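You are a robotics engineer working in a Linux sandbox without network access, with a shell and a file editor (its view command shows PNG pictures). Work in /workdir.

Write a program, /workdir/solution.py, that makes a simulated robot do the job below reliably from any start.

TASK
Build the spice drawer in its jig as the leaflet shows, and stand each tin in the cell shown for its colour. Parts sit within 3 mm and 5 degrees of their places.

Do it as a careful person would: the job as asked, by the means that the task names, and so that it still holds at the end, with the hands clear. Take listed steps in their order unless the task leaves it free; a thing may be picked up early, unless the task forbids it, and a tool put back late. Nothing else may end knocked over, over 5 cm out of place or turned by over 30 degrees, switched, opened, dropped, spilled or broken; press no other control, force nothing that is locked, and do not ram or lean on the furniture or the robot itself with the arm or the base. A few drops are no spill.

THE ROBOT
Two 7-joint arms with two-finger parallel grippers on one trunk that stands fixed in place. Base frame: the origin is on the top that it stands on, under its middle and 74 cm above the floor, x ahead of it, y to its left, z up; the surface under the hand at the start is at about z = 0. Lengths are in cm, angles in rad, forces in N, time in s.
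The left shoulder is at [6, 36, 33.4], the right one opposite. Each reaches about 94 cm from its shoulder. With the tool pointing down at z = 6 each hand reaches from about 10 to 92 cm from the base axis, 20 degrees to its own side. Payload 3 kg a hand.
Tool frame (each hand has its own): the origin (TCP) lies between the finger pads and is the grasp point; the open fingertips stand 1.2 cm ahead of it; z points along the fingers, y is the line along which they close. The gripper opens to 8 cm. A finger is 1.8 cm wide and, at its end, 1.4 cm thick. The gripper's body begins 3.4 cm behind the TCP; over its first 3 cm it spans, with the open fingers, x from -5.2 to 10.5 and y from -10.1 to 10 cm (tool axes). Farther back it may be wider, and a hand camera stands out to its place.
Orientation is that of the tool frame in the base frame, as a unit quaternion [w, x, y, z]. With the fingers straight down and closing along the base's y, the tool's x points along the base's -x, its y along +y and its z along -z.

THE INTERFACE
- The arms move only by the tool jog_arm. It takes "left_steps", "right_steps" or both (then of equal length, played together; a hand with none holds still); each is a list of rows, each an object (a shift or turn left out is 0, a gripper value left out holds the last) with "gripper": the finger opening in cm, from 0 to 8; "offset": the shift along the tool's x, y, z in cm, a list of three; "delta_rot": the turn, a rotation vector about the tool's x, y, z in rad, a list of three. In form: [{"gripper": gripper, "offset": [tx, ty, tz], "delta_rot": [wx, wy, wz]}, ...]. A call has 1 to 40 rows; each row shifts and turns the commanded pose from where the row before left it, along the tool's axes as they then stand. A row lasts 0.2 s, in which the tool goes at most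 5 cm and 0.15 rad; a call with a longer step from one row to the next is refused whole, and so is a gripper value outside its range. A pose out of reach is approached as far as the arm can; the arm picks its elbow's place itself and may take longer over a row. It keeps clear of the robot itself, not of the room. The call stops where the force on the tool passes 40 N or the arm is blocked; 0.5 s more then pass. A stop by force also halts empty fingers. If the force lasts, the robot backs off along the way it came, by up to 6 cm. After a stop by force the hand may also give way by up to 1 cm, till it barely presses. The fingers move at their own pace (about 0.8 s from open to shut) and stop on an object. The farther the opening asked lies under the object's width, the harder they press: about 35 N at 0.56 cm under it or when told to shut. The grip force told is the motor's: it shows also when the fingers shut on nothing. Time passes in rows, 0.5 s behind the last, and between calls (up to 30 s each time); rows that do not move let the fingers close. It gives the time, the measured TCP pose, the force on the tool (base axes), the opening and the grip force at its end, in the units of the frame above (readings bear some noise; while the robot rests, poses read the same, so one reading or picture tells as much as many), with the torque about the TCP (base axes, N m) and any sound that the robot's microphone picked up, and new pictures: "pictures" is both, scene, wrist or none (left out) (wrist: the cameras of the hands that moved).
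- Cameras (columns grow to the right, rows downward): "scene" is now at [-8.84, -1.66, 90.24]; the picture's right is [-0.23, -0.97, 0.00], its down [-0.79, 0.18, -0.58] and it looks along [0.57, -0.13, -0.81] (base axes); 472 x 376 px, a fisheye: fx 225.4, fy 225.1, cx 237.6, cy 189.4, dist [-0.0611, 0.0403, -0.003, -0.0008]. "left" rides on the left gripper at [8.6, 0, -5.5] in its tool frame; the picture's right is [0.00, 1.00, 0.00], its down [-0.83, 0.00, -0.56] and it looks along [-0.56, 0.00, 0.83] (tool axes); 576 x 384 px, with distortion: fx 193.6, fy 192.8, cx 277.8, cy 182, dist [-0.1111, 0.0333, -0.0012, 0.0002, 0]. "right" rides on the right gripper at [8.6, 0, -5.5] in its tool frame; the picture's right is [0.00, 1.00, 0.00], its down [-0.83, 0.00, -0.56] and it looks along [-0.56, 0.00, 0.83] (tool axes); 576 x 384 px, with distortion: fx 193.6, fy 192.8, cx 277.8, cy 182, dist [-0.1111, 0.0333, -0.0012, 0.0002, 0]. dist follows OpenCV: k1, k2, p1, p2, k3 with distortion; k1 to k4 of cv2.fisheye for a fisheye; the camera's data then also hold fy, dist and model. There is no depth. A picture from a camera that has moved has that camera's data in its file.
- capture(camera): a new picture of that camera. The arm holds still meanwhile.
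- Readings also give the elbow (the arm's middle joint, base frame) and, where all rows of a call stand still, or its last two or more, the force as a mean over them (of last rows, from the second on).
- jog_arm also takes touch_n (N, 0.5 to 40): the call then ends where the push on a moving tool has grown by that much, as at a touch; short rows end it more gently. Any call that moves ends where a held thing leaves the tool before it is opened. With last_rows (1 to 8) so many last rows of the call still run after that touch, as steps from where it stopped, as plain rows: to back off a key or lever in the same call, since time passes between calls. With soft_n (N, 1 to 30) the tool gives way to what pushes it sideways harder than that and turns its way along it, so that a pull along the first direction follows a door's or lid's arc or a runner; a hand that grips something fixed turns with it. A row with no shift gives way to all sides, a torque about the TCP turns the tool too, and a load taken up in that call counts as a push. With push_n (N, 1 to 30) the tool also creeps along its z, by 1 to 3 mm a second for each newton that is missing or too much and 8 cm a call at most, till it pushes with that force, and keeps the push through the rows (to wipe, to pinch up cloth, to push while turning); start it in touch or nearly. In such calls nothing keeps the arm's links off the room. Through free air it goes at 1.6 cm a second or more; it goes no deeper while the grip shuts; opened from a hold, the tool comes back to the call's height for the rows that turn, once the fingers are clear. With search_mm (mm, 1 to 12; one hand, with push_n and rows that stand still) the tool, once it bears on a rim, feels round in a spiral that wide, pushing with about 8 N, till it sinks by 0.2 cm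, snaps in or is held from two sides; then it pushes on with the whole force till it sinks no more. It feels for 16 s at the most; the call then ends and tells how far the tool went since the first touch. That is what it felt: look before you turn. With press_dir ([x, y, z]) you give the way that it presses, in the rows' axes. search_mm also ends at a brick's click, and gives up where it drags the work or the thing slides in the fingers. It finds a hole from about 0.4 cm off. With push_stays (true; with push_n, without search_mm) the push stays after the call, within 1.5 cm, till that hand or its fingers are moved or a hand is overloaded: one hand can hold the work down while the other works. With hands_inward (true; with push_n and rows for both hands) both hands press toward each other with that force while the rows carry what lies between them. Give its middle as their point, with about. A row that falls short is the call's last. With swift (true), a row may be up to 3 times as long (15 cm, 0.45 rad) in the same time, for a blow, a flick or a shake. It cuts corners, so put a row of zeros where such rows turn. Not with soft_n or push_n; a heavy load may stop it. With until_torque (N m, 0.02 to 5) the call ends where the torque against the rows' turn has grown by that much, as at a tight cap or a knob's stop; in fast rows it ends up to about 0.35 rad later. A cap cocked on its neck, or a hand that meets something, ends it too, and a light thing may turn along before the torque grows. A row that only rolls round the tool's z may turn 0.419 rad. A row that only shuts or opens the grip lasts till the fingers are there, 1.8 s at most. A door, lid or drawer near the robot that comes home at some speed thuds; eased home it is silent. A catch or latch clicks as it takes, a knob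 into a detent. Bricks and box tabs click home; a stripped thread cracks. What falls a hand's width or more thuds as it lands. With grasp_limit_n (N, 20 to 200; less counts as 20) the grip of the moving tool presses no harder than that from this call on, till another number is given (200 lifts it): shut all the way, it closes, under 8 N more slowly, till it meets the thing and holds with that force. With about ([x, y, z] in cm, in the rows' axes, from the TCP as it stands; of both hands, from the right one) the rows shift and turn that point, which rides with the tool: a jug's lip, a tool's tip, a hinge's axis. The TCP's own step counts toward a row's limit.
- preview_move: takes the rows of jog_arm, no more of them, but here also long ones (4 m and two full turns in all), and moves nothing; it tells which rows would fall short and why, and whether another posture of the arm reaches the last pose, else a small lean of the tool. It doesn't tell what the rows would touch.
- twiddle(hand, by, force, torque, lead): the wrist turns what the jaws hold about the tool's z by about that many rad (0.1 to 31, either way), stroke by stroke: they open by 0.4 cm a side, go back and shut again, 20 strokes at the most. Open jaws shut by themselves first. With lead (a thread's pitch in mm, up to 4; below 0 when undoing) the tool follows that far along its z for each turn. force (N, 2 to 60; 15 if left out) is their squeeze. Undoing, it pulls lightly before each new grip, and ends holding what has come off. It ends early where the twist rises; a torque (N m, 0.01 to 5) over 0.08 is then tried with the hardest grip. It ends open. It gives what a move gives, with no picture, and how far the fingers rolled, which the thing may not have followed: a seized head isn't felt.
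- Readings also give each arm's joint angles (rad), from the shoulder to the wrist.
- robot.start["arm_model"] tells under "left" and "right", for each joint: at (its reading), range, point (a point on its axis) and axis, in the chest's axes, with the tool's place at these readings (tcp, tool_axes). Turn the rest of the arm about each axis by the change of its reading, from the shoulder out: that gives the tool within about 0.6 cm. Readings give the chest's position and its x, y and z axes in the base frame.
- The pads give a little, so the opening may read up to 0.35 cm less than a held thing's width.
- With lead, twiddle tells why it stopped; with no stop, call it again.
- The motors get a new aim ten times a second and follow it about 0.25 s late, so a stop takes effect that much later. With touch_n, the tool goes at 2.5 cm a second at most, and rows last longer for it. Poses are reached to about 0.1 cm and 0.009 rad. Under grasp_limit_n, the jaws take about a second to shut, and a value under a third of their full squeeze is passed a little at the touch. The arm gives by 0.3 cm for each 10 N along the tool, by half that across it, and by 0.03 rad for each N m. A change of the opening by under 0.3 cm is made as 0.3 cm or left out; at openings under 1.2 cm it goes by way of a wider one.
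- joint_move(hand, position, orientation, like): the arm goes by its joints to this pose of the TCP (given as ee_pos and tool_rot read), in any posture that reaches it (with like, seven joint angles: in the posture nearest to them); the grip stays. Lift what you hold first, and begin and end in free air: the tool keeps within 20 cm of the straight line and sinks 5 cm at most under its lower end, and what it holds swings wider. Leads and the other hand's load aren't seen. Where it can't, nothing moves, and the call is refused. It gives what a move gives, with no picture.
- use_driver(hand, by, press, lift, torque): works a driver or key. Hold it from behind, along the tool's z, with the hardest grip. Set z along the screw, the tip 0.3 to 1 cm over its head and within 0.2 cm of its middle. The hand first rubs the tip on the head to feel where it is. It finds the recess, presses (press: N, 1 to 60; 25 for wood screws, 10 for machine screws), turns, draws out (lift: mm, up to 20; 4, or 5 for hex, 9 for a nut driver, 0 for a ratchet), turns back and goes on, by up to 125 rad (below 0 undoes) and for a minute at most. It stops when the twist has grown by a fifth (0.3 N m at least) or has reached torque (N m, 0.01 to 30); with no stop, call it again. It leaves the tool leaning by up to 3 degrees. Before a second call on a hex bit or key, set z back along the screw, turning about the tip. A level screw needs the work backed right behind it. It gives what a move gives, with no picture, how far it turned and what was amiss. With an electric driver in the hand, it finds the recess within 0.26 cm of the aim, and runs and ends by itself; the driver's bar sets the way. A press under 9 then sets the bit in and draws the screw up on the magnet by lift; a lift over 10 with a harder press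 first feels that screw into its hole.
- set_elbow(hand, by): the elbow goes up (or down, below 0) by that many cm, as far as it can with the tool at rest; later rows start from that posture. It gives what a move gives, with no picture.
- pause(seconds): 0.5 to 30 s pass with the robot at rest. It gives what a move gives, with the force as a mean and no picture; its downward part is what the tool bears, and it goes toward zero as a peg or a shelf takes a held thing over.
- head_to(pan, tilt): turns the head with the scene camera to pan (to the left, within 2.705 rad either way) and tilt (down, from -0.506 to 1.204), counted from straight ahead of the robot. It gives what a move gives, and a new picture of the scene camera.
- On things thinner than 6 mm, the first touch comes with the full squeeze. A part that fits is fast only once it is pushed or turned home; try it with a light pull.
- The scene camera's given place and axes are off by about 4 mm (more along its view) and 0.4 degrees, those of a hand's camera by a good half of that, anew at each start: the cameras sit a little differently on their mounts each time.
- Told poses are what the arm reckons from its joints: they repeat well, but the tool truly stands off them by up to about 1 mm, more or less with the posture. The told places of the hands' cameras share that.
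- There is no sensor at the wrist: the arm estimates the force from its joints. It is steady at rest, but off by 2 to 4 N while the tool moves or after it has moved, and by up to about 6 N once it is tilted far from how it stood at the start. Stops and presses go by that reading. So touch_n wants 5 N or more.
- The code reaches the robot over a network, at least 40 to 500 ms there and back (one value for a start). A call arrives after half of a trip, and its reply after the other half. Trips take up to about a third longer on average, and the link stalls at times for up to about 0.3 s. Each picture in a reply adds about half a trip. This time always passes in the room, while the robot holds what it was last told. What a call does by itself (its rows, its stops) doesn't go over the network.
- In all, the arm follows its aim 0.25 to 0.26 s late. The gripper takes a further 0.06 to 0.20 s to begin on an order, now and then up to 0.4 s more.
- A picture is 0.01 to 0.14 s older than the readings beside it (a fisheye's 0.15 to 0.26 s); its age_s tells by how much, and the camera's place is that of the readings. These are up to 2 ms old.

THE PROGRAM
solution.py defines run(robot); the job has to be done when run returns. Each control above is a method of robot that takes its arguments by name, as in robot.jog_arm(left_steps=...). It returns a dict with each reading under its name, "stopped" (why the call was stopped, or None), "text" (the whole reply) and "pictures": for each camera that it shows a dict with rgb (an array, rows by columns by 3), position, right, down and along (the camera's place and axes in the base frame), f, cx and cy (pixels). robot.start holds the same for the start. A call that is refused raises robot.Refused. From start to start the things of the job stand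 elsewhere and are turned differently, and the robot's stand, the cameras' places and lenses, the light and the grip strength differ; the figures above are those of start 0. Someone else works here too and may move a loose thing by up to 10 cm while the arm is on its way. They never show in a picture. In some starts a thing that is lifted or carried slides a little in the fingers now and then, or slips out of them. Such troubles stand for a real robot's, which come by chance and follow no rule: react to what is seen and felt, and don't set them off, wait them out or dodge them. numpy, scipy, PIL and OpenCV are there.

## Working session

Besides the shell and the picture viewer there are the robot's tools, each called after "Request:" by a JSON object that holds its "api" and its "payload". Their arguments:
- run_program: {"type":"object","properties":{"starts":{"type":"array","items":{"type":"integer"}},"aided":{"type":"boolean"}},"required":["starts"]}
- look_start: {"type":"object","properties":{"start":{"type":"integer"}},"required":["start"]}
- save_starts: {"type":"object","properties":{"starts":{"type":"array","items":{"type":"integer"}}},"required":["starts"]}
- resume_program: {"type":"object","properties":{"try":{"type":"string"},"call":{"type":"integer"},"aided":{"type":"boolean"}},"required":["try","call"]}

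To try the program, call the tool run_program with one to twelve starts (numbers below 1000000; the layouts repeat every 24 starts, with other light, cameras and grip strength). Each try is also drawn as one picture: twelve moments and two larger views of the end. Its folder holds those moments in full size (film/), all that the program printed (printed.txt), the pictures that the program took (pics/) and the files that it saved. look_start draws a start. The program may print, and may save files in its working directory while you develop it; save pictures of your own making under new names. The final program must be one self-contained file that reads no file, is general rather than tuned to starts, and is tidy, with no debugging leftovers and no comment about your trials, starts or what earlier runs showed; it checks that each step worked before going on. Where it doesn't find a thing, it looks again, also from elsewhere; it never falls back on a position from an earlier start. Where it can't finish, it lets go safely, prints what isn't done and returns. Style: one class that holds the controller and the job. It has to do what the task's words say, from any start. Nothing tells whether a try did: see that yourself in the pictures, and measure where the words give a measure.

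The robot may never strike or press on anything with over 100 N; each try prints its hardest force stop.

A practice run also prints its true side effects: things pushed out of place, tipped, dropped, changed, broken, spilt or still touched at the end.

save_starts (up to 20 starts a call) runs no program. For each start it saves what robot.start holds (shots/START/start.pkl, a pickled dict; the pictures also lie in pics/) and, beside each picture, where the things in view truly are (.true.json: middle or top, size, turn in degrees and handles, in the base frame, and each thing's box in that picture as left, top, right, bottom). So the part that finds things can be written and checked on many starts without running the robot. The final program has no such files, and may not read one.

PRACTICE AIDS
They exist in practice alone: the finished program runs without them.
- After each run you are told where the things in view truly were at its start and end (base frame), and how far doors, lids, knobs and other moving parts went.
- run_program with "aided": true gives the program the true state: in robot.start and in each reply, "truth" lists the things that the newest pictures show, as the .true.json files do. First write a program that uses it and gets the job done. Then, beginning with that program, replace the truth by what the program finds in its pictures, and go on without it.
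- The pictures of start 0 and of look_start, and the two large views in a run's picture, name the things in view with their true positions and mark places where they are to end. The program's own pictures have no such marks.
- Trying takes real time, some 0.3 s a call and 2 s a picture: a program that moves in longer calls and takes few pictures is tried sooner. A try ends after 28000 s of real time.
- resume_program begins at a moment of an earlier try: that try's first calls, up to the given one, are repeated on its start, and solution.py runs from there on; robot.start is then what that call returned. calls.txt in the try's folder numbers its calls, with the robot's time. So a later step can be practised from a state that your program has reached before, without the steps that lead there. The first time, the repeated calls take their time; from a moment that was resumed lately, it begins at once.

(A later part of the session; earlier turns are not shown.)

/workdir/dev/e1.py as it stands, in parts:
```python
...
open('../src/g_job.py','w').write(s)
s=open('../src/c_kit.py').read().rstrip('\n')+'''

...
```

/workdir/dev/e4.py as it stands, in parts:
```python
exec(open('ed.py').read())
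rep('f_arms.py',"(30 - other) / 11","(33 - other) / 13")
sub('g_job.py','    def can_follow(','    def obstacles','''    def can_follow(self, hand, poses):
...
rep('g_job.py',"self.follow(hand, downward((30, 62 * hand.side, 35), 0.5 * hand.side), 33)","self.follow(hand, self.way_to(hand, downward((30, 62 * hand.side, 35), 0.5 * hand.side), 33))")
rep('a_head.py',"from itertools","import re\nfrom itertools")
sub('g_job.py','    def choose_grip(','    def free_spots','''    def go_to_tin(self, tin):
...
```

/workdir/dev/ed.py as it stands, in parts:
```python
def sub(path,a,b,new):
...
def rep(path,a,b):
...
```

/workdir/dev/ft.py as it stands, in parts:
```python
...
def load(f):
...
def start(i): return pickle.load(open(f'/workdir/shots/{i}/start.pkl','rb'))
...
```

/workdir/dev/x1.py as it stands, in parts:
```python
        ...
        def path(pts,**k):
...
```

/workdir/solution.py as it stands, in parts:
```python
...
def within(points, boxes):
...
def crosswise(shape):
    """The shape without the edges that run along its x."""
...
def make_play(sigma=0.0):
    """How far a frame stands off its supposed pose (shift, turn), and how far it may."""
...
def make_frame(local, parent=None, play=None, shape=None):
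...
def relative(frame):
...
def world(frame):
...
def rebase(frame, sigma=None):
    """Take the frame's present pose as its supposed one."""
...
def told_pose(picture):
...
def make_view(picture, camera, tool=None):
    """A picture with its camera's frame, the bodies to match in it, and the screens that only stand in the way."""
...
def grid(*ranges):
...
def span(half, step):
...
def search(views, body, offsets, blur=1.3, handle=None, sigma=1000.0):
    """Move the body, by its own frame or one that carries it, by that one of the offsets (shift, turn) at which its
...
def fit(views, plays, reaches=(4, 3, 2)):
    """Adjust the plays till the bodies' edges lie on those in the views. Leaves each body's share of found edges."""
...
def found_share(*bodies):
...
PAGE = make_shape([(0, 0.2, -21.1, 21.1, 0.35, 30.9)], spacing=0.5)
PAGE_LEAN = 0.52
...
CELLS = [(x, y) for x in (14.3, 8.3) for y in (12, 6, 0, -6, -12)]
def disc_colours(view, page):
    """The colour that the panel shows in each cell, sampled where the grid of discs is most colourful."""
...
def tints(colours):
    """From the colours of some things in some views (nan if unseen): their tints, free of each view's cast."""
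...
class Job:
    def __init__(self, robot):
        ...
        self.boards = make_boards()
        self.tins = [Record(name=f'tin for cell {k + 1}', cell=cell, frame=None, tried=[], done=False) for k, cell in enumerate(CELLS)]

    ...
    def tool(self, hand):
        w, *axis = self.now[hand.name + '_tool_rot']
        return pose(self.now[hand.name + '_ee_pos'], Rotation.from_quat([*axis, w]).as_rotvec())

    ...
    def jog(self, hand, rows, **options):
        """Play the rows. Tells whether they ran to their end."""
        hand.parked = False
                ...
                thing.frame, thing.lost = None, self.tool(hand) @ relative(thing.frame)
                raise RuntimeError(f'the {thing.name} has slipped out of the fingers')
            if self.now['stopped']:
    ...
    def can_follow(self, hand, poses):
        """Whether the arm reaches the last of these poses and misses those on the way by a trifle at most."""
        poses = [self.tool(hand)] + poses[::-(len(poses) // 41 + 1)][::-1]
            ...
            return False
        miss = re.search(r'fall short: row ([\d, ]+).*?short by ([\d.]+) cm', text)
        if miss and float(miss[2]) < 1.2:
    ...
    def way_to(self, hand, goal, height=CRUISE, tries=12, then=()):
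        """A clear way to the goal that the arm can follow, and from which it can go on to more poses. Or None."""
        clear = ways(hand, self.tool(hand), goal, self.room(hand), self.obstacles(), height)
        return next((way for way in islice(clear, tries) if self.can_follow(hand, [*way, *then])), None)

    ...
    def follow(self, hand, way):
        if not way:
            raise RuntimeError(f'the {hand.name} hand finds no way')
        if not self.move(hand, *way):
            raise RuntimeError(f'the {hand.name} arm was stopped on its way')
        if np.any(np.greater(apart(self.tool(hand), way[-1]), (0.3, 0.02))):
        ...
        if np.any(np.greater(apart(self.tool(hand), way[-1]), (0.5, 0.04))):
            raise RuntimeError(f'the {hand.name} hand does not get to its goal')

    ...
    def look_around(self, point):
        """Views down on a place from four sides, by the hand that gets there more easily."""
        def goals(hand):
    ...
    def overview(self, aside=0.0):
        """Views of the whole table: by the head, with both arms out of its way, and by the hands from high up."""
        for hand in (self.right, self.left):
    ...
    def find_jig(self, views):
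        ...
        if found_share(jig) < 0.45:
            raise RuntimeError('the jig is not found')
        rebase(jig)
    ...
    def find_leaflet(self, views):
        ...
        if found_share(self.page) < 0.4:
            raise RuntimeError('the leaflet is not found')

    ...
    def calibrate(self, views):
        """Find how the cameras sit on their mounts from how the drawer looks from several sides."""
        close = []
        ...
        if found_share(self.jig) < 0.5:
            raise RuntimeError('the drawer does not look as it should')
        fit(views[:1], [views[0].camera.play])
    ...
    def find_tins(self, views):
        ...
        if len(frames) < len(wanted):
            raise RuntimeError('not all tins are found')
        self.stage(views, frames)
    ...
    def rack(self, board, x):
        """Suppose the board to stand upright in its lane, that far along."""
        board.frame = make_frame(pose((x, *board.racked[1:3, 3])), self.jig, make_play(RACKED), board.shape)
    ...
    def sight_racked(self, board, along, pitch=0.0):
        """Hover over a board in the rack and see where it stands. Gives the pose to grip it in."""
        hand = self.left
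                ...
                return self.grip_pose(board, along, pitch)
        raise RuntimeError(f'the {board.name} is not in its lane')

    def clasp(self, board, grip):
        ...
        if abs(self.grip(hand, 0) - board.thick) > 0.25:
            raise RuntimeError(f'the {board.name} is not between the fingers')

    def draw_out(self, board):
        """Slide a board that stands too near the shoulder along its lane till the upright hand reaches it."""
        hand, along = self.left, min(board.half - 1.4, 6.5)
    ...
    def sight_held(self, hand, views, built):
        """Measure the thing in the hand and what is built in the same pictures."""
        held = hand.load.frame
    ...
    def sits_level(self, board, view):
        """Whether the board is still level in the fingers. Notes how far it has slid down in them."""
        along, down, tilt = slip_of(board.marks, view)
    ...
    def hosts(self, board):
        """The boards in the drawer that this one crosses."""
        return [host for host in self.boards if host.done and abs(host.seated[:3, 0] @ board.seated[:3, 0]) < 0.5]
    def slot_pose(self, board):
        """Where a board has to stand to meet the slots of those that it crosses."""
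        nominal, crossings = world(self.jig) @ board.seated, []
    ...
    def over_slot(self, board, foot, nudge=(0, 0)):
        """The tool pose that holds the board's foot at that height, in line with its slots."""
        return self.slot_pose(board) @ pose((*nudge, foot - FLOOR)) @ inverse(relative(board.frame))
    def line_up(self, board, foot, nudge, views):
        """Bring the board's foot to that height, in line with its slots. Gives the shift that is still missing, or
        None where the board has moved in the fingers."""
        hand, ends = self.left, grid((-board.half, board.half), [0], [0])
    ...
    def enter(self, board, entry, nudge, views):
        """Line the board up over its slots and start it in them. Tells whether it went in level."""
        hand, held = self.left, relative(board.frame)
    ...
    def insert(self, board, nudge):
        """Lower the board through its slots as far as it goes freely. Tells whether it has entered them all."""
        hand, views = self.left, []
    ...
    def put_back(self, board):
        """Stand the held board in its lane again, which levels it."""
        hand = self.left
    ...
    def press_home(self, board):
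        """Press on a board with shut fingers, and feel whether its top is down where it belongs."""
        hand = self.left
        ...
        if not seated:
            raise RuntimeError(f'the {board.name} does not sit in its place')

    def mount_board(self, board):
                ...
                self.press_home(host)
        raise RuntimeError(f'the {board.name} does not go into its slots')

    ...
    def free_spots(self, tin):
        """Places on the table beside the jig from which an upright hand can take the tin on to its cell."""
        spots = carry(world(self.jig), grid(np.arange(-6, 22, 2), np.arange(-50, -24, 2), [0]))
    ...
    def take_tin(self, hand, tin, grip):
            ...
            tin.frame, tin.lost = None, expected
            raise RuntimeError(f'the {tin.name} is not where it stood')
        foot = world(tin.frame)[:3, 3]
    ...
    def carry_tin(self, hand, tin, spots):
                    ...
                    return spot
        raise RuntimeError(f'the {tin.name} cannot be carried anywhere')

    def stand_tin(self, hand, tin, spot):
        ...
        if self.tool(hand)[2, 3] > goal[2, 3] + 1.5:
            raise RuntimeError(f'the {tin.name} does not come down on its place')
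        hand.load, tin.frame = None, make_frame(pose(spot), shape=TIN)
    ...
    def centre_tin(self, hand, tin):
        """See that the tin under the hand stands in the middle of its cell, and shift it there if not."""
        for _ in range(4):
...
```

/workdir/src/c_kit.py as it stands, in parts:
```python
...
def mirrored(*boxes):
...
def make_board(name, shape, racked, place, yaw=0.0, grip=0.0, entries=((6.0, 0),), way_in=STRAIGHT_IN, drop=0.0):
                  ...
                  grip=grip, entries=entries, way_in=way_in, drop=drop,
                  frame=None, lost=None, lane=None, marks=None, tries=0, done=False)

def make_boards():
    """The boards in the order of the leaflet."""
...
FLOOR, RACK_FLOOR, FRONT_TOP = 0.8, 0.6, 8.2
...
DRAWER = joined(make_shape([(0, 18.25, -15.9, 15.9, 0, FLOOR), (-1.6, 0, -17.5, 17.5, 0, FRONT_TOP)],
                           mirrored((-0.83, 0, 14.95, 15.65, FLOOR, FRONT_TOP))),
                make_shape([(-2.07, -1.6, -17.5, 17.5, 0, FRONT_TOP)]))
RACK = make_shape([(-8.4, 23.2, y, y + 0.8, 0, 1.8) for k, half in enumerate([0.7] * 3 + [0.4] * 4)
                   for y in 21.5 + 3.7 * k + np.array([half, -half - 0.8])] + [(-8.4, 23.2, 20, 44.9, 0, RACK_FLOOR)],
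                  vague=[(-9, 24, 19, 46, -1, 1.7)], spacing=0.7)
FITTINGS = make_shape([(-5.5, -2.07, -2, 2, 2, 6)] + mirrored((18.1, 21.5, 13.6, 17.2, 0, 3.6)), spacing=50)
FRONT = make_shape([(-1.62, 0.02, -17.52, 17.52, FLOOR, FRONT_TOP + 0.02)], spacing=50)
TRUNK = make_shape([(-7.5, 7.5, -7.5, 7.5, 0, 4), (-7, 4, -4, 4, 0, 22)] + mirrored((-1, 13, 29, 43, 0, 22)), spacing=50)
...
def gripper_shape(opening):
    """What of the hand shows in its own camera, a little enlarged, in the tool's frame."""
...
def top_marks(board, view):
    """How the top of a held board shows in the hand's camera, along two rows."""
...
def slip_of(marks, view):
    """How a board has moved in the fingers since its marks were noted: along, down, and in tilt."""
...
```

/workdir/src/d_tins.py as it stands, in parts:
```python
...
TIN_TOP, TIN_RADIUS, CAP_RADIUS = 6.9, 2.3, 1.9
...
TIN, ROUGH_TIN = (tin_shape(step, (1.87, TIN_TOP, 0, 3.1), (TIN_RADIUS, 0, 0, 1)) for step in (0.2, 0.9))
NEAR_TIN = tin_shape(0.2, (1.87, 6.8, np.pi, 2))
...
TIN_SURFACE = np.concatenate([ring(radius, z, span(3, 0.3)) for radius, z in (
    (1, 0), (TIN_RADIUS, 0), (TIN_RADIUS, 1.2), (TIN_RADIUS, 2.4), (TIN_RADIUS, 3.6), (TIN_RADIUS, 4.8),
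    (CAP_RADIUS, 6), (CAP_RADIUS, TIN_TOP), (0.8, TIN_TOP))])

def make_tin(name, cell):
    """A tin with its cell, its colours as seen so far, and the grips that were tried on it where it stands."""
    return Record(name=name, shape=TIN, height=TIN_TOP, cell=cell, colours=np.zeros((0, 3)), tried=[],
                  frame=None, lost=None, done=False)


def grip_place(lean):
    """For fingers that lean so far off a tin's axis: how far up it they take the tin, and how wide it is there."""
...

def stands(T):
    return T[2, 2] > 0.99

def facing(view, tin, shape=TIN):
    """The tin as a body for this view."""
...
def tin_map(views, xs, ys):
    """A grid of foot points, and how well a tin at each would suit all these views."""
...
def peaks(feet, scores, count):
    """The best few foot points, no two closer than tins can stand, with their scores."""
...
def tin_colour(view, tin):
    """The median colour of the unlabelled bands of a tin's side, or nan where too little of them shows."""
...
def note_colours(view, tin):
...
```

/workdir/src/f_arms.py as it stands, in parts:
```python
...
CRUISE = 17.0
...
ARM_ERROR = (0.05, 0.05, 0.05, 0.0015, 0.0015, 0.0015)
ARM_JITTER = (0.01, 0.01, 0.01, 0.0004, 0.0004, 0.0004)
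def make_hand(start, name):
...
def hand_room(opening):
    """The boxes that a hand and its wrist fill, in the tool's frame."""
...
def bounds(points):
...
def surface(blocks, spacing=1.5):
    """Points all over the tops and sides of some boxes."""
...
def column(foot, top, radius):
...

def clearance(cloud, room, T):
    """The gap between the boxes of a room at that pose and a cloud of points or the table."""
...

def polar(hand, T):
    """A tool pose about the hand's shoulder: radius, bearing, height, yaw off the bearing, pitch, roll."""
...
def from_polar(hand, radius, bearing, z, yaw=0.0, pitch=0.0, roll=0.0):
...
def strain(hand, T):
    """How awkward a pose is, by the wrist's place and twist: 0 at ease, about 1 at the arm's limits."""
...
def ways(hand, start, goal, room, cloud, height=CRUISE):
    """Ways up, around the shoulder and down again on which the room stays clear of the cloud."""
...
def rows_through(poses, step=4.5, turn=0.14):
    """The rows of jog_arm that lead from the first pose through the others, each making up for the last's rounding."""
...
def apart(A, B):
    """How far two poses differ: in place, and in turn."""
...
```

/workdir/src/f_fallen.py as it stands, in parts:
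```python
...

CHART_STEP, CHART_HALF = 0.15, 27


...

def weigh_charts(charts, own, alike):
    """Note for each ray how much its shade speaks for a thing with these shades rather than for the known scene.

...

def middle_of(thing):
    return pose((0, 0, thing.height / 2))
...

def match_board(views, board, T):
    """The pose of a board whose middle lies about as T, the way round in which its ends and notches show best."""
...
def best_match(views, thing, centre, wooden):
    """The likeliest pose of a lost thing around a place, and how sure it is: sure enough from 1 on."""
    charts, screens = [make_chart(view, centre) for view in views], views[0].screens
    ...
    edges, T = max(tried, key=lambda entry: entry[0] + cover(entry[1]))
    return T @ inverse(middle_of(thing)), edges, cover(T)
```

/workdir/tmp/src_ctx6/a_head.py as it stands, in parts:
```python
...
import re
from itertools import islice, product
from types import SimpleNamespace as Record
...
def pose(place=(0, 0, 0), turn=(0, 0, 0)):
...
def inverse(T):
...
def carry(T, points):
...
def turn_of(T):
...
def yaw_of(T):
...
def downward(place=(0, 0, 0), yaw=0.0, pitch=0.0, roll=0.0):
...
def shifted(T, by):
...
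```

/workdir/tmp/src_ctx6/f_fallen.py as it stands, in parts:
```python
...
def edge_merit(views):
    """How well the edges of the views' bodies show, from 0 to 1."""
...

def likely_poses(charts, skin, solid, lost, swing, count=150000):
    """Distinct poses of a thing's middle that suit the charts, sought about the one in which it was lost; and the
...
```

```bash
cd /workdir; cat dev/spy.py dev/drops.py dev/collect.py dev/q9.py dev/sites.py dev/lg.py dev/ed.py mk.sh
```

```text
# ---- development wrapper
import pickle, traceback, time as _time, sys as _sys
np.set_printoptions(precision=2, suppress=True, linewidth=200)
LAST = [0]
_slip_of = slip_of
def slip_of(m, v):
    LAST[0] = _slip_of(m, v); return LAST[0]
class Spy:
    def __init__(s, robot):
        s.r = robot; s.start = robot.start; s.Refused = robot.Refused; s.log = []; s.n = 0; s.truth = None
    def __getattr__(s, name):
        def call(**kw):
            s.n += 1
            try: r = getattr(s.r, name)(**kw)
            except s.Refused as e:
                s.log.append((name, kw, str(e))); print('  REFUSED', name, e); raise
            s.log.append((name, kw, r))
            if 'truth' in r: s.truth = r['truth']
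            if name == 'preview_move' and 'fall short' in r['text']: print('  #%d preview' % s.n, r['text'].split('(', 1)[1][:70])
            if r.get('stopped'):
                h = 'left' if 'left_steps' in kw else 'right'
                print('  #%d STOP' % s.n, r['stopped'][:110], r.get(h + '_ee_pos'), r.get(h + '_wrist_force'))
            if 'sound' in r['text'] or 'heard' in r['text']: print('  #%d SOUND' % s.n, [l for l in r['text'].split('\n') if 'sound' in l or 'heard' in l])
            return r
        return call
def trace(job, spy):
    def wrap_(name, after):
        f = getattr(job, name)
        def g(*a, **k):
            r = f(*a, **k)
            try: after(r, *a, **k)
            except Exception: traceback.print_exc(file=_sys.stdout)
            return r
        setattr(job, name, g)
    def off(f): return np.r_[f.play.off[:3], 100 * f.play.off[3:]]
    def vec(T): return np.r_[T[:3, 3], 100 * turn_of(T)]
    def mnt(h): return vec(inverse(h.told) @ relative(h.mount))
    def truth(p):
        if not spy.truth: return ''
        t = min(spy.truth, key=lambda t: np.linalg.norm(np.array(t['centre'][:2]) - p[:2]))
        return 'T %s %s y%s t%s %s' % (t['name'][:7], t['centre'], t['yaw'], t['tilt'], t['foot_top_z'])
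    H = {
     'survey': lambda r: print('#%d survey jig' % spy.n, world(job.jig)[:2, 3], '%.4f' % yaw_of(world(job.jig)), 'page', world(job.page.parent)[:2, 3], 'L', mnt(job.left), 'R', mnt(job.right), '\n   tins', *[world(t.frame)[:2, 3].round(1) for t in job.tins]),
     'sight_racked': lambda r, b, *a: print('#%d ==' % spy.n, b.name, 'racked', world(b.frame)[:3, 3], off(b.frame), 'share %.2f' % found_share(b.frame), truth(world(b.frame)[:3, 3])),
     'sight_held': lambda r, h, V, B: print('  #%d held' % spy.n, len(V), off(h.load.frame)[[0, 2, 4]], 'mnt', off(h.mount)[:3], 'jig', off(job.jig), 'sh %.2f %.2f' % (r, found_share(*B)), 'tcp', job.tool(h)[:3, 3],
          *(['miss', vec(inverse(job.slot_pose(h.load)) @ world(V[-1].bodies[-1]))] if hasattr(h.load, 'seated') and B else [])),
     'sits_level': lambda r, b, v: None if r and not np.any(np.abs(LAST[0]) > (.11, .11, .015)) else print('     #%d slip %s' % (spy.n, r), LAST[0], 'tcp', job.tool(job.left)[:3, 3], '' if r else '!!'),
     'go_to_tin': lambda r, t: print('#%d NO GRIP' % spy.n, t.name) if not r else print('#%d PLAN' % spy.n, t.name, world(t.frame)[:2, 3], r[0].name, polar(*r), 'strain %.2f' % strain(*r), len(t.tried)),
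     'carry_tin': lambda r, h, t, S: print('  #%d over' % spy.n, r, polar(h, job.tool(h))),
     'sight_tin': lambda r, h, t, *a: print('  #%d tin' % spy.n, r, h.name, world(t.frame)[:3, 3], 'score %.2f' % t.score, 'inJ', carry(inverse(world(job.jig)), world(t.frame)[:3, 3])[:2] - t.cell if a else '', truth(world(t.frame)[:3, 3])),
     'sight_held_tin': lambda r, h, B: print('     held at', relative(h.load.frame)[:3, 3], 'miss', (job.tool(h) @ relative(h.load.frame))[:3, 3] - job.cell_of(h.load)),
     'insert': lambda r, b, n: print('  #%d INSERT' % spy.n, b.name, n, r),
     'enter': lambda r, b, e, n, V: print('  #%d ENTER' % spy.n, b.name, e, n, r, job.now['left_wrist_force']),
     'press_home': lambda r, b: print('  #%d seated' % spy.n, b.name, truth(world(b.frame)[:3, 3]), 't', job.now['time_s']),
    }
    for k, v in H.items():
        if hasattr(job, k): wrap_(k, v)
def run(robot):
    import contextlib, io
    live = not isinstance(robot, Spy); spy = Spy(robot) if live else robot
    job = Job(spy); trace(job, spy); t0 = _time.process_time(); globals()['JOB'] = job
    out = open('trace.txt', 'w', buffering=1) if live else _sys.stdout
    last = ''
    with contextlib.redirect_stdout(out):
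        try: globals().get('script', Job.run)(job)
        except Exception as e: traceback.print_exc(file=_sys.stdout); last = repr(e)
    print('END', sum(t.done for t in job.boards), sum(t.done for t in job.tins), 'cpu %.0f' % (_time.process_time() - t0), last)
    if live:
        for name, kw, r in spy.log:
            if isinstance(r, dict):
                for p in r.get('pictures', {}).values(): p['rgb'] = cv2.imencode('.png', p['rgb'])[1]
        pickle.dump((robot.start, spy.log), open('log.pkl', 'wb'))
class Dropper:
    """dev only: lets go of the load after so many rows"""
    def __init__(s, job):
        s.job = job; s.count = None; s.jog = job.jog; job.jog = s
    def __call__(s, hand, rows, **o):
        if s.count is not None and hand.load and 'offset' in rows[0]:
            if s.count < len(rows):
                i = s.count; s.count = None; w = s.job.width(hand)
                rows = [dict(r) for r in rows[:i + 2]]; rows[i]['gripper'] = min(w + 1.2, 8)
                s.jog(hand, rows); print('#%d DROP' % s.job.robot.n, hand.load.name, s.job.tool(hand)[:3, 3])
                s.job.robot.pause(seconds=1); s.jog(hand, [{'gripper': 0.0}])
                raise RuntimeError('not dropped')
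            s.count -= len(rows)
        return s.jog(hand, rows, **o)
def script(job):
    import copy
    spy = job.robot; sites = []; D = Dropper(job)
    rng = np.random.default_rng(int(abs(job.now['left_ee_pos'][0] * 1000 + job.now['right_ee_pos'][1] * 37) + job.now['pictures']['scene']['rgb'].sum()) % 99991)
    def site(thing):
        V = job.look_around(thing.lost[:3, 3])
        for v in V: v.bodies = []; v.rgb = v.rgb.astype(np.uint8)
        print('SITE', thing.name, thing.lost[:3, 3], len(V), [(t['name'], t['centre'], t['yaw'], t['tilt'], t['foot_top_z']) for t in spy.truth if t['tilt'] not in (0, 180)])
        sites.append(copy.deepcopy(dict(name=thing.name, views=V, truth=spy.truth, jig=job.jig, fixtures=job.fixtures, page=job.page, boards=job.boards, tins=job.tins, n=spy.n, hands=(job.left, job.right), discs=job.discs)))
        pickle.dump(sites, open('sites.pkl', 'wb'))
    job.survey()
    k = rng.choice([0, 1, 2, 2, 3, 3, 4, 4, 5, 5, 6])
    for board in job.boards[:k]: job.mount_board(board)
    def drop_board(board):
        D.count = int(rng.integers(4, {0: 10, 1: 21, 2: 28, 3: 29, 4: 29}.get(k, 21)))
        try: job.mount_board(board)
        except RuntimeError as e:
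            print('#%d TROUBLE' % spy.n, e)
            if not board.frame: site(board)
        D.count = None
    drop_board(job.boards[k])
    if not job.left.load:
        k = 8; drop_board(job.boards[8])
    if job.left.load: return
    for tin in [job.tins[i] for i in rng.permutation(10)[:3]]:
        D.count = int(rng.integers(1, 20))
        try: job.move_tin(tin)
        except RuntimeError as e:
            print('#%d TROUBLE' % spy.n, e)
            if job.left.load or job.right.load: raise
            if not tin.frame: site(tin)
__name__='x'; import sys; a0=sys.argv[0]; sys.argv[0]='x'
exec(open('/workdir/dev/p2.py').read()); btrue=true_of
exec(open('/workdir/dev/q7.py').read()); ttrue=true_of
A=all_sites(); ids=sorted({s['id'].split('.')[0] for s in A})[int(sys.argv[1])::2]; exec(sys.argv[2])
for i in ids:
    prev={}
    for s in [s for s in A if s['id'].startswith(i+'.')]:
        floats(s); b=s['thing']; V=s['views']; tin='tin' in s['name']; t0=time.process_time()
        for t in s['boards']+s['tins']:
            if t.name in prev: t.frame=prev[t.name]
        if tin: b.shape=TIN; b.height=TIN_TOP; b.colours=pixels_of(s)
        t=(ttrue if tin else btrue)(s); J=s['jig']
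        wood=[make_frame(pose(),J,shape=FRONT)]+[t.frame for t in s['boards'] if t.frame]
        for v in V: v.screens=[J,s['page'],make_frame(pose(),J,shape=RACK),make_frame(pose(),J,shape=FITTINGS),make_frame(pose(),shape=TRUNK)]+wood+[t.frame for t in s['tins'] if t.frame]+[v.tool]
        W,e,c=best_match(V,b,np.r_[b.lost[:2,3],3.],wood); prev[b.name]=make_frame(W,shape=b.shape); p=carry(W,(0,0,b.height/2))
        print(s['id'][4:],NAMES[int(s['name'].split()[-1])-1][:4] if tin else s['name'][:5].upper(),'%.0fs e %.2f c %.2f'%(time.process_time()-t0,e,c),'tilt %.0f/%s'%(np.degrees(np.arccos(W[2,2])),t and t['tilt']),'err %.2f'%(np.linalg.norm(p-t['centre']) if t else -1),flush=True)
exec(open('/workdir/dev/ft.py').read())
def all_sites(pat='02[5-9]'):
    out=[]
    for f in sorted(glob.glob(f'/workdir/runs/{pat}_start*/sites.pkl')):
        for k,s in enumerate(pickle.load(open(f,'rb'))):
            s['id']=f.split('/')[-2].replace('start','')+'.%d'%k
            s['thing']=next(t for t in s['boards']+s['tins'] if t.name==s['name'])
            out.append(s)
    return out
def floats(s):
    for v in s['views']: v.rgb=v.rgb.astype(np.float32)
def ortho(v,c,z,half=18,ppc=10):
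    n=int(2*half*ppc)
    return plane(v,(c[0]+half,c[1]+half,z),(0,-1/ppc,0),(-1/ppc,0,0),n,n)
"""python dev/lg.py RUN a b [truth-substring]"""
import pickle,sys
st,log=pickle.load(open(f'/workdir/runs/{sys.argv[1]}/log.pkl','rb'))
for k in range(int(sys.argv[2])-1,min(len(log),int(sys.argv[3]))):
    n,kw,r=log[k]; h='right' if 'right_steps' in kw or kw.get('camera')=='right' else 'left'
    a=' '.join(f'{a}={b}' if not isinstance(b,list) else f'{a[0]}x{len(b)}'+(str(b[0]) if 'gripper' in b[0] else '') for a,b in kw.items())
    if not isinstance(r,dict) or n!='jog_arm': print(k+1,n,a)
    else: print(k+1,a,'t',r['time_s'],r[h+'_ee_pos'],'F',r[h+'_wrist_force'],'M',r[h+'_torque'],'w',r[h+'_width'],(r['stopped'] or '')[11:70])
    if len(sys.argv)>4 and isinstance(r,dict) and n=='jog_arm':
        for t in r.get('truth',[]):
            if sys.argv[4] in t['name']: print('       ',t['name'],t['centre'],t['yaw'],t['tilt'],t['foot_top_z'])
def sub(path,a,b,new):
    path='/workdir/src/'+path; s=open(path).read(); i=s.index(a); j=s.index(b,i+1) if b else len(s)
    open(path,'w').write(s[:i]+new+s[j:])
def rep(path,a,b):
    path='/workdir/src/'+path; s=open(path).read(); assert a in s,a; open(path,'w').write(s.replace(a,b))
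#!/bin/bash
cd /workdir; cat src/[a-z]_*.py "$@" > solution.py; python -m pyflakes solution.py 2>/dev/null; python -c "import solution"
```

```bash
cd /workdir; python - <<'E'
old=open('tmp/src_ctx6/f_fallen.py').read()
i=old.index('def likely_poses'); j=old.index('def match_board')
s=open('src/f_fallen.py').read()
s=s.replace('def middle_of', old[i:j]+'def middle_of')
open('src/f_fallen.py','w').write(s)
E
export OMP_NUM_THREADS=1 OPENBLAS_NUM_THREADS=1; head -5 dev/ft.py; cd dev; (timeout 560 python q9.py 0 "" > ../tmp/a.txt 2>&1 & timeout 560 python q9.py 1 "" > ../tmp/b.txt 2>&1; wait); paste ../tmp/a.txt ../tmp/b.txt
```

```text
import sys,glob,json,os,pickle,time; sys.path.insert(0,'/workdir/dev')
for _f in sorted(glob.glob('/workdir/src/[a-z]_*.py')): exec(compile(open(_f).read(),_f,'exec'))
from mont import mont
np.set_printoptions(precision=3,suppress=True,linewidth=170)
def load(f):
24.0 RIGHT 12s e 0.67 c 0.32 tilt 0/180 err 0.14	25.0 SHORT 11s e 0.67 c 0.34 tilt 7/9 err 0.10
24.1 SHORT 11s e 0.62 c 0.28 tilt 39/36 err 0.13	25.1 SHORT 11s e 0.39 c -0.09 tilt 1/0 err 1.13
24.2 juni 10s e 0.69 c 0.73 tilt 89/90 err 0.15	25.2 pepp 10s e 0.61 c 0.43 tilt 88/90 err 0.19
24.3 turm 10s e 0.75 c 0.48 tilt 90/90 err 0.22	25.3 juni 10s e 0.66 c 0.36 tilt 89/90 err 0.16
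24.4 mace 10s e 0.68 c 0.38 tilt 89/90 err 0.16	25.4 clov 10s e 0.67 c 0.28 tilt 91/None err -1.00
26.0 FRONT 12s e 0.63 c 0.79 tilt 89/90 err 0.05	27.0 LEFT  11s e 0.57 c 0.36 tilt 88/90 err 0.04
26.1 SHORT 10s e 0.69 c 0.42 tilt 35/36 err 0.16	27.1 SHORT 10s e 0.29 c 0.04 tilt 90/0 err 16.22
26.2 juni 10s e 0.65 c 0.84 tilt 43/45 err 0.10	27.2 pepp 9s e 0.61 c 0.55 tilt 89/88 err 0.12
26.3 sage 9s e 0.59 c 0.85 tilt 25/26 err 0.14	27.3 mace 9s e 0.72 c 0.48 tilt 90/90 err 0.09
26.4 clov 10s e 0.66 c 0.49 tilt 88/None err -1.00	27.4 sage 8s e 0.64 c 0.72 tilt 1/0 err 0.09
30.0 LEFT  11s e 0.74 c 0.15 tilt 5/5 err 0.20	31.0 SHORT 10s e 0.68 c 0.40 tilt 86/88 err 0.19
30.1 SHORT 10s e 0.07 c 0.23 tilt 29/36 err 44.14	31.1 SHORT 10s e 0.58 c 0.36 tilt 1/0 err 0.23
30.2 turm 9s e 0.61 c 0.32 tilt 1/0 err 0.21	31.2 salt 10s e 0.76 c 0.34 tilt 91/90 err 0.12
30.3 juni 10s e 0.69 c 0.56 tilt 90/90 err 0.30	31.3 pepp 9s e 0.61 c 0.09 tilt 20/21 err 0.09
30.4 papr 9s e 0.74 c 0.62 tilt 90/90 err 0.20	31.4 papr 9s e 0.69 c 0.73 tilt 89/90 err 0.09
33.0 BACK 12s e 0.77 c 0.14 tilt 2/0 err 0.21	34.0 BACK 12s e 0.74 c 0.18 tilt 107/106 err 0.10
33.1 papr 9s e 0.68 c 0.66 tilt 1/0 err 0.12	34.1 SHORT 11s e 0.28 c 0.05 tilt 84/None err -1.00
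33.2 salt 10s e 0.68 c 0.54 tilt 90/90 err 0.14	34.2 papr 10s e 0.65 c 0.65 tilt 1/0 err 0.12
33.3 basi 9s e 0.69 c 0.78 tilt 90/None err -1.00	34.3 sage 9s e 0.69 c 0.68 tilt 1/0 err 0.18
36.0 REAR  12s e 0.70 c 0.28 tilt 93/93 err 0.12	34.4 mace 10s e 0.67 c 0.38 tilt 0/0 err 0.12
36.1 SHORT 11s e 0.55 c 0.25 tilt 31/36 err 1.03	38.0 FRONT 12s e 0.56 c 0.44 tilt 1/0 err 0.16
36.2 sage 9s e 0.72 c 0.69 tilt 90/90 err 0.22	38.1 SHORT 11s e 0.63 c 0.28 tilt 20/21 err 0.26
36.3 salt 10s e 0.64 c 0.48 tilt 0/0 err 0.24	38.2 juni 10s e 0.68 c 0.90 tilt 61/62 err 0.21
36.4 suma 9s e 0.72 c 0.64 tilt 90/None err -1.00	38.3 pepp 10s e 0.58 c 0.27 tilt 90/90 err 0.20
44.0 REAR  12s e 0.70 c 0.61 tilt 90/90 err 0.09	38.4 basi 9s e 0.67 c 0.73 tilt 1/None err -1.00
44.1 SHORT 11s e 0.67 c 0.65 tilt 90/90 err 0.10	
44.2 clov 10s e 0.68 c 0.32 tilt 91/None err -1.00	
44.3 pepp 10s e 0.59 c 0.02 tilt 1/0 err 0.14	
44.4 suma 9s e 0.65 c 0.69 tilt 1/None err -1.00	
```

```bash
cd /workdir; grep -h STOP runs/02[345]*/trace.txt | sed 's/^ *#[0-9]* STOP //' | cut -c1-100 | sed 's/[0-9.]\+/N/g' | sort | uniq -c | sort -rn | head -12
export OMP_NUM_THREADS=1; cd dev; cat p2.py | head -20; sed -n 1,22p q7.py; python - <<'E'
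__name__='x'
exec(open('/workdir/dev/sites.py').read())
st=pickle.load(open('/workdir/shots/0/start.pkl','rb')) if os.path.exists('/workdir/shots/0/start.pkl') else None
print(st['arm_model']['right']['range'])
E
```

```text
    105 stopped in row N (left hand): the force on the tool changed by as much as was asked; the commanded 
     53 stopped in row N (right hand): the force on the tool changed by as much as was asked; the commanded 
     16 stopped in row N (left hand): the force on the tool changed by as much as was asked; the commanded p
     10 stopped in row N (right hand): the force on the tool changed by as much as was asked; the commanded
      3 stopped in row N (left hand): the held thing left the tool; the commanded pose is now the measured o
      3 stopped in row N (left hand): the force on the tool passed its limit at N N (the readings are from
      2 stopped in row N (right hand): the held thing left the tool; the commanded pose is now the measured 
      2 stopped in row N (left hand): the force on the tool passed its limit at N N (the readings are from 
      1 stopped in row N (right hand): the held thing left the tool; the commanded pose is now the measured
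exec(open('/workdir/dev/sites.py').read())
S=[s for s in all_sites() if 'tin' not in s['name']]
def solid(s,P,pad):
    fr=[s['jig']]+[t.frame for t in s['boards'] if t.frame]
    return np.any([within(carry(inverse(world(f)),P),f.shape.blocks+[-pad,pad]) for f in fr],0)
def true_of(s):
    b=s['thing']; kind={20:'side',30:'back' if b.thick>1 else 'long',13:'short'}[int(2*b.half)]
    others=[carry(world(t.frame),(0,0,t.height/2)) for t in s['boards'] if t.frame]
    c=[t for t in s['truth'] if kind in t['name'] and min(np.linalg.norm(np.array(t['centre'])-o) for o in others)>1.5]
    return min(c,key=lambda t:np.linalg.norm(t['centre'][:2]-b.lost[:2,3])) if c else None
if sys.argv[0].endswith('p2.py'):
  for s in S[int(sys.argv[1])::2]:
    floats(s); b=s['thing']; t0=time.process_time()
    L=lines_in_space(s['views'],np.r_[b.lost[:2,3],4],10 if b.half<10 else 14)
    pickle.dump(L,open(f"/workdir/tmp/L_{s['id']}.pkl",'wb'))
    t=true_of(s); print(s['id'],b.name,'%.0fs'%(time.process_time()-t0),t and (t['centre'],t['yaw'],t['tilt'],t['foot_top_z']),flush=True)
exec(open('/workdir/dev/sites.py').read())
S=[s for s in all_sites() if 'tin' in s['name']]
NAMES='paprika sage turmeric pepper mace juniper salt cloves basil sumac'.split()
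LOG={}
def pixels_of(s):
    f=f"/workdir/tmp/own_{s['id']}.pkl"
    if os.path.exists(f): return pickle.load(open(f,'rb'))
    run=s['id'].split('.')[0].replace('_','_start')
    if run not in LOG: LOG.clear(); LOG[run]=pickle.load(open(f'/workdir/runs/{run}/log.pkl','rb'))[1]
    log=LOG[run]; L=[l for l in open(f'/workdir/runs/{run}/trace.txt') if re.match(r'  #\d+ tin',l) and int(l.split()[0][1:])<s['n']][-1]
    n=int(L.split()[0][1:]); foot=np.array(L[L.index('[')+1:L.index(']')].split(),float); out=[]
    for k,(name,kw,r) in enumerate(log[:n]):
        if name=='capture' and kw['camera']!='scene' and (k==n-1 or k<30):
            p=dict(r['pictures'][kw['camera']]); p['rgb']=cv2.imdecode(p['rgb'],1); h=s['hands'][kw['camera']=='right']
            tool=make_frame(told_pose(p)@inverse(h.told),shape=gripper_shape(5.6 if k==n-1 else .1)); v=make_view(p,make_frame(h.mount.local,tool,h.mount.play),tool)
            v.screens+=[s['jig'],s['page']]+[t.frame for t in s['tins'] if t.frame]
            c=tin_pixels(v,make_frame(pose(foot),shape=TIN)); out.append(c)
    out=np.concatenate(out); pickle.dump(out,open(f,'wb')); return out
def tin_pixels(view,tin):
    angles=span(0.9,0.1)
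    P=carry(world(facing(view,tin)),np.concatenate([ring(TIN_RADIUS+.05,z,angles) for z in (.6,1.4,2.2,3,3.8,4.3)]+[ring(CAP_RADIUS+.05,6.1,angles),ring(1.4,TIN_TOP,span(3,.2))]))
    P=P[sees(view,P)]; return sample(view.rgb,project(view,P))
[[-2.86234, 2.86234], [-1.72788, 1.72788], [-2.86234, 2.86234], [0.10472, 3.03687], [-2.86234, 2.86234], [-0.57596, 3.12414], [-3.64774, 2.07694]]
```

```bash
cd /workdir; cp -r src tmp/src_ctx7; cd dev; python - <<'E'
from ed import *
sub('d_tins.py','def make_tin','def stands','''def make_tin(name, cell):
    """A tin with its cell, its colours as seen so far, and the grips that were tried on it where it stands."""
    return Record(name=name, shape=TIN, height=TIN_TOP, cell=cell, colours=np.zeros((0, 3)), hold=None, tried=[],
                  frame=None, lost=None, steps=0, done=False)


''')
rep('c_kit.py',"frame=None, lost=None, lane=None, marks=None, tries=0, done=False)","lane=None, marks=None, tries=0, tried=[], frame=None, lost=None, steps=0, astray=False, done=False)")
rep('f_fallen.py','and how sure it is: sure enough from 1 on."""','and how sure it is: sure enough from SURE on."""')
rep('f_fallen.py',"CHART_STEP, CHART_HALF = 0.15, 27","CHART_STEP, CHART_HALF = 0.15, 27\nLIKELY, SURE = 0.3, 0.56")
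rep('f_fallen.py',"return T @ inverse(middle_of(thing)), edges, cover(T)","return T @ inverse(middle_of(thing)), edges + min(cover(T), 0.1)")
rep('f_fallen.py',"    weigh_charts(charts, own, alike)\n","    if len(own) < 100:\n        return thing.lost, 0.0\n    weigh_charts(charts, own, alike)\n")
E
cat > ../src/f_grips.py <<'E'


# ---------------------------------------------------------------- ways to hold things

def tin_hold(lean):
    """A way to take a tin with the fingers leaning so far off its axis, by the cap if it is to be stood up and else
    by the body: the tool's pose on the tin, its pose over a spot when it sets the tin down, and the width."""
    if abs(lean) < 1.4:
        local = downward((0, 0, 5.4 + 1.2 * np.cos(lean) + 0.9 * np.sin(abs(lean))), 0, lean)
        return Record(local=local, rest=local, width=2 * CAP_RADIUS, stands=True)
    return Record(local=downward((0, 0, 2.4 + 1.2 * np.cos(lean)), 0, lean), width=2 * TIN_RADIUS, stands=False,
                  rest=downward((0, 0, TIN_RADIUS), 0, lean - np.sign(lean) * np.pi / 2))


CAP_HOLDS = [tin_hold(lean) for lean in (0, -0.3, 0.3, -0.55, 0.55, -0.8, 0.8, -1.05, -1.25)]
BODY_HOLDS = [tin_hold(lean) for lean in (1.57, -1.57, 1.9, -1.9, 2.3, -2.3)] + [
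    Record(local=pose((0, 0, TIN_TOP / 2), (turn, 0, 0)), rest=downward((0, 0, TIN_RADIUS)), width=TIN_TOP, stands=False)
    for turn in (np.pi / 2, -np.pi / 2)]


def raised(T, by):
    """A tool pose moved up as steeply as it can be without moving along the line on which the fingers close."""
    up = np.eye(3)[2] - T[2, 1] * T[:3, 1]
    return shifted(T, by * up / np.linalg.norm(up))


def grips_about(hand, axis, local, cloud, opening, gap, most):
    """The poses, turned about an axis, in which the hand has room and no more than that strain; the easiest first."""
    cloud, room = cloud[np.linalg.norm(cloud - axis[:3, 3], axis=1) < 36], hand_room(opening)
    grips = [axis @ pose(turn=(0, 0, turn)) @ local for turn in np.arange(36) * np.pi / 18]
    grips = [T for T in grips if abs(T[2, 1]) < 0.3 and T[2, 2] < -0.3 and strain(hand, T) < most]
    grips.sort(key=lambda T: strain(hand, T) + abs(T[2, 1]) + T[2, 2])
    return (T for T in grips if all(clearance(cloud, room, raised(T, up)) > gap for up in (0, 2, 5, 10)))


def end_hold(board):
    """The pose on a board of the hand that takes it by its end, to turn it upright."""
    return downward((board.half - 1.4, 0, board.height / 2), np.pi, np.pi / 2)


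def board_holds(board):
    """Ways to take a board from each of its four sides: the tool's pose on it before and after the closing fingers
    have twisted it straight, its width, their opening, and how much can go wrong."""
    for side in range(4):
        width, extent = (board.height, board.thick) if side % 2 else (board.thick, board.height)
        depths = (extent + 0.6, extent - 0.08, extent - 0.25) if side % 2 else (1.8, 1.3, 0.8)
        for twist, pitch, (rank, depth), slack in product(span(0.3 if side % 2 else 0.6, 0.15), (0, 0.2, -0.3, -0.6),
                                                          enumerate(depths), (1.4, 0.7)):
            pinched = min(depth, extent)
            seat = middle_of(board) @ pose(turn=(side * np.pi / 2, 0, 0)) @ pose((0, 0, (extent - pinched) / 2))
            tool = downward((0, 0, pinched / 2 - depth + 1.2 * np.cos(pitch) + 0.9 * np.sin(abs(pitch))), 0, pitch)
            yield Record(before=seat @ pose(turn=(twist, 0, 0)) @ tool, after=seat @ tool, width=width, from_top=not side,
                         opening=width / np.cos(twist) + (2 * depth - pinched) * np.tan(abs(twist)) + slack,
                         risk=(side > 0) + 1.5 * abs(twist) + abs(pitch) + 0.3 * rank + 0.6 / slack)


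def board_grips(hand, board, cloud):
    """The grips in which the hand has room for a board that lies anyhow, the surest first. A grip that isn't from
    its top leaves room for the other hand at its end."""
    T, options = world(board.frame), []
    for hold, along in product(board_holds(board), span(board.half - 2, 1.2)):
        grip = T @ shifted(hold.before, (along, 0, 0))
        if grip[2, 2] < -0.6 and abs(grip[2, 1]) < 0.6 and strain(hand, grip) < 1.15:
            options.append((hold.risk + abs(along) / 8 + strain(hand, grip), grip, hold, along))
    cloud, own = cloud[np.linalg.norm(cloud - T[:3, 3], axis=1) < 45], carry(T, surface(board.shape.blocks, 0.7))
    other_hand = surface(np.array([[(2, 20), (-10.5, 10.5), (-10.5, 10.5)]]), 2) + (board.half, 0, board.height / 2)
    for _, grip, hold, along in sorted(options, key=lambda option: option[0]):
        room, after = hand_room(hold.opening), shifted(hold.after, (along, 0, 0))
        if (clearance(own, room, grip) > 0.05 and (hold.from_top or gap_to(other_hand, room, after) > 0.7)
                and all(clearance(cloud, room, raised(grip, up)) > 0.05 and clearance(cloud, room[:3], raised(grip, up)) > 0.3
                        for up in (0, 1.5, 4, 9))):
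            yield Record(pose=grip, held=inverse(after), width=hold.width, opening=hold.opening)
E
python - <<'E'
from ed import *
sub('f_arms.py','def clearance','def polar','''def gap_to(cloud, room, T):
    """The gap between a cloud of points and the boxes of a room at that pose."""
    points = carry(inverse(T), cloud).T.copy()
    return min(np.sqrt((np.maximum(np.maximum(box[:, :1] - points, points - box[:, 1:]), 0) ** 2).sum(0).min())
               for box in room)


def clearance(cloud, room, T):
    """The same, or the gap to the table if that is less."""
    above = T[2, 3] + (room * T[2, :3, None]).min(2).sum(1).min()
    return min(above, gap_to(cloud, room, T)) if above > 0 else above


''')
E
cat > ../src/g_job.py <<'E'


# ---------------------------------------------------------------- the job

SEATED = (0.04, 0.04, 0.02, 0.004, 0.001, 0.002)
RACKED = (0.3, 0.1, 0.03, 0.02, 0, 0.003)
HELD = (0.12, 0.01, 0.1, 0.001, 0.002, 0.001)
NUDGES = [(0, 0), (0, 0), (0.08, 0), (-0.08, 0), (0, 0.08), (0, -0.08)]
ROOMY, TIGHT = Record(slack=1.8, gap=0.5), Record(slack=0.8, gap=0.1)
HANDOVER = downward((44, 10, 22), 1.2, np.pi / 2)
LOOKOUTS = [(0, 0), (-6, 5), (0, -20), (0, 20), (-18, 0), (14, 0), (-14, -30), (10, -38)]
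MOST_STEPS = 20


class Job:
    """The controller and the job. A step that goes wrong raises RuntimeError, and leaves noted what is where."""

    def __init__(self, robot):
        self.robot, self.now = robot, robot.start
        self.left, self.right = self.hands = [make_hand(robot.start, name) for name in ('left', 'right')]
        self.jig, self.page, self.discs, self.fixtures = None, None, None, []
        self.boards = make_boards()
        self.tins = [make_tin(f'tin for cell {k + 1}', cell) for k, cell in enumerate(CELLS)]

    # ------------------------------------------------------------ what is where

    def tool(self, hand):
        w, *axis = self.now[hand.name + '_tool_rot']
        return pose(self.now[hand.name + '_ee_pos'], Rotation.from_quat([*axis, w]).as_rotvec())

    def width(self, hand):
        return self.now[hand.name + '_width']

    def holder(self, thing):
        return next((hand for hand in self.hands if hand.load is thing), None)

    def pose_of(self, thing):
        hand = self.holder(thing)
        return self.tool(hand) @ relative(thing.frame) if hand else world(thing.frame)

    def put(self, thing, frame, hand=None):
        """Note where a thing is now: in the room, or in that hand."""
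        if self.holder(thing):
            self.holder(thing).load = None
        if hand:
            hand.load = thing
        thing.frame = frame

    def lose(self, thing, why):
        thing.lost, thing.done, thing.astray = self.pose_of(thing), False, True
        self.put(thing, None)
        raise RuntimeError(f'the {thing.name} {why}')

    def scenery(self, spared=None):
        """The frames of all that is known to stand about."""
        frames = [thing.frame for thing in self.boards + self.tins if thing is not spared and not self.holder(thing)]
        return [frame for frame in [self.jig, self.page, *self.fixtures, *frames] if frame]

    def built(self):
        return [self.jig] + [board.frame for board in self.boards if board.done]

    def obstacles(self, spared=None, spacing=1.5):
        """Points on the robot's trunk and on the scenery."""
        clouds = [column((0, 0, 0), (0, 0, 4), 8), column((0, 0, 0), (-4, 0, 40), 4)]
        clouds += [column((6, y, 0), (6, y, 33), 7) for y in (-36, 36)]
        for frame in self.scenery(spared):
            clouds.append(carry(world(frame), TIN_SURFACE if frame.shape is TIN else surface(frame.shape.blocks, spacing)))
        return np.concatenate(clouds)

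    def room(self, hand):
        """The boxes that a hand and its load fill."""
        room = hand_room(self.width(hand))
        if hand.load:
            corners = grid(*bounds(surface(hand.load.shape.blocks, 99)))
            room = np.r_[room, [bounds(carry(relative(hand.load.frame), corners))]]
        return room

    # ------------------------------------------------------------ moving

    def jog(self, hand, rows, **options):
        """Play the rows. Tells whether they ran to their end."""
        hand.parked = False
        for first in range(0, len(rows), 40):
            self.now = self.robot.jog_arm(**{hand.name + '_steps': rows[first:first + 40]}, **options)
            for each in self.hands:
                if each.load and (self.width(each) < 0.3 or each is hand and 'left the tool' in str(self.now['stopped'])):
                    self.lose(each.load, 'has slipped out of the fingers')
            if self.now['stopped']:
                return False
        return True

    def move(self, hand, *poses, step=4.5, **options):
        return self.jog(hand, rows_through([self.tool(hand), *poses], step), **options)

    def slide(self, hand, by, step=2.0, **options):
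        return self.move(hand, shifted(self.tool(hand), by), step=step, **options)

    def to_height(self, hand, z, step=2.0, **options):
        return self.slide(hand, (0, 0, z - self.tool(hand)[2, 3]), step, **options)

    def grip(self, hand, opening):
        self.jog(hand, [{'gripper': float(min(opening, 8))}])
        return self.width(hand)

    def release(self, hand, opening, lift=5):
        self.grip(hand, opening)
        self.move(hand, raised(self.tool(hand), lift), step=1.5)

    def can_follow(self, hand, poses):
        """Whether the arm reaches the last of these poses and misses those on the way by a trifle at most."""
        poses = [self.tool(hand)] + poses[::-(len(poses) // 41 + 1)][::-1]
        try:
            text = self.robot.preview_move(**{hand.name + '_steps': rows_through(poses, 400, 7)})['text']
        except self.robot.Refused:
            return False
        miss = re.search(r'fall short: row ([\d, ]+).*?short by ([\d.]+) cm', text)
        if miss and float(miss[2]) < 1.2:
            rows = [int(row) for row in miss[1].split(',')]
            return len(rows) < 3 and all(poses[row][2, 3] > 13 for row in rows) and rows[-1] < len(poses) - 2
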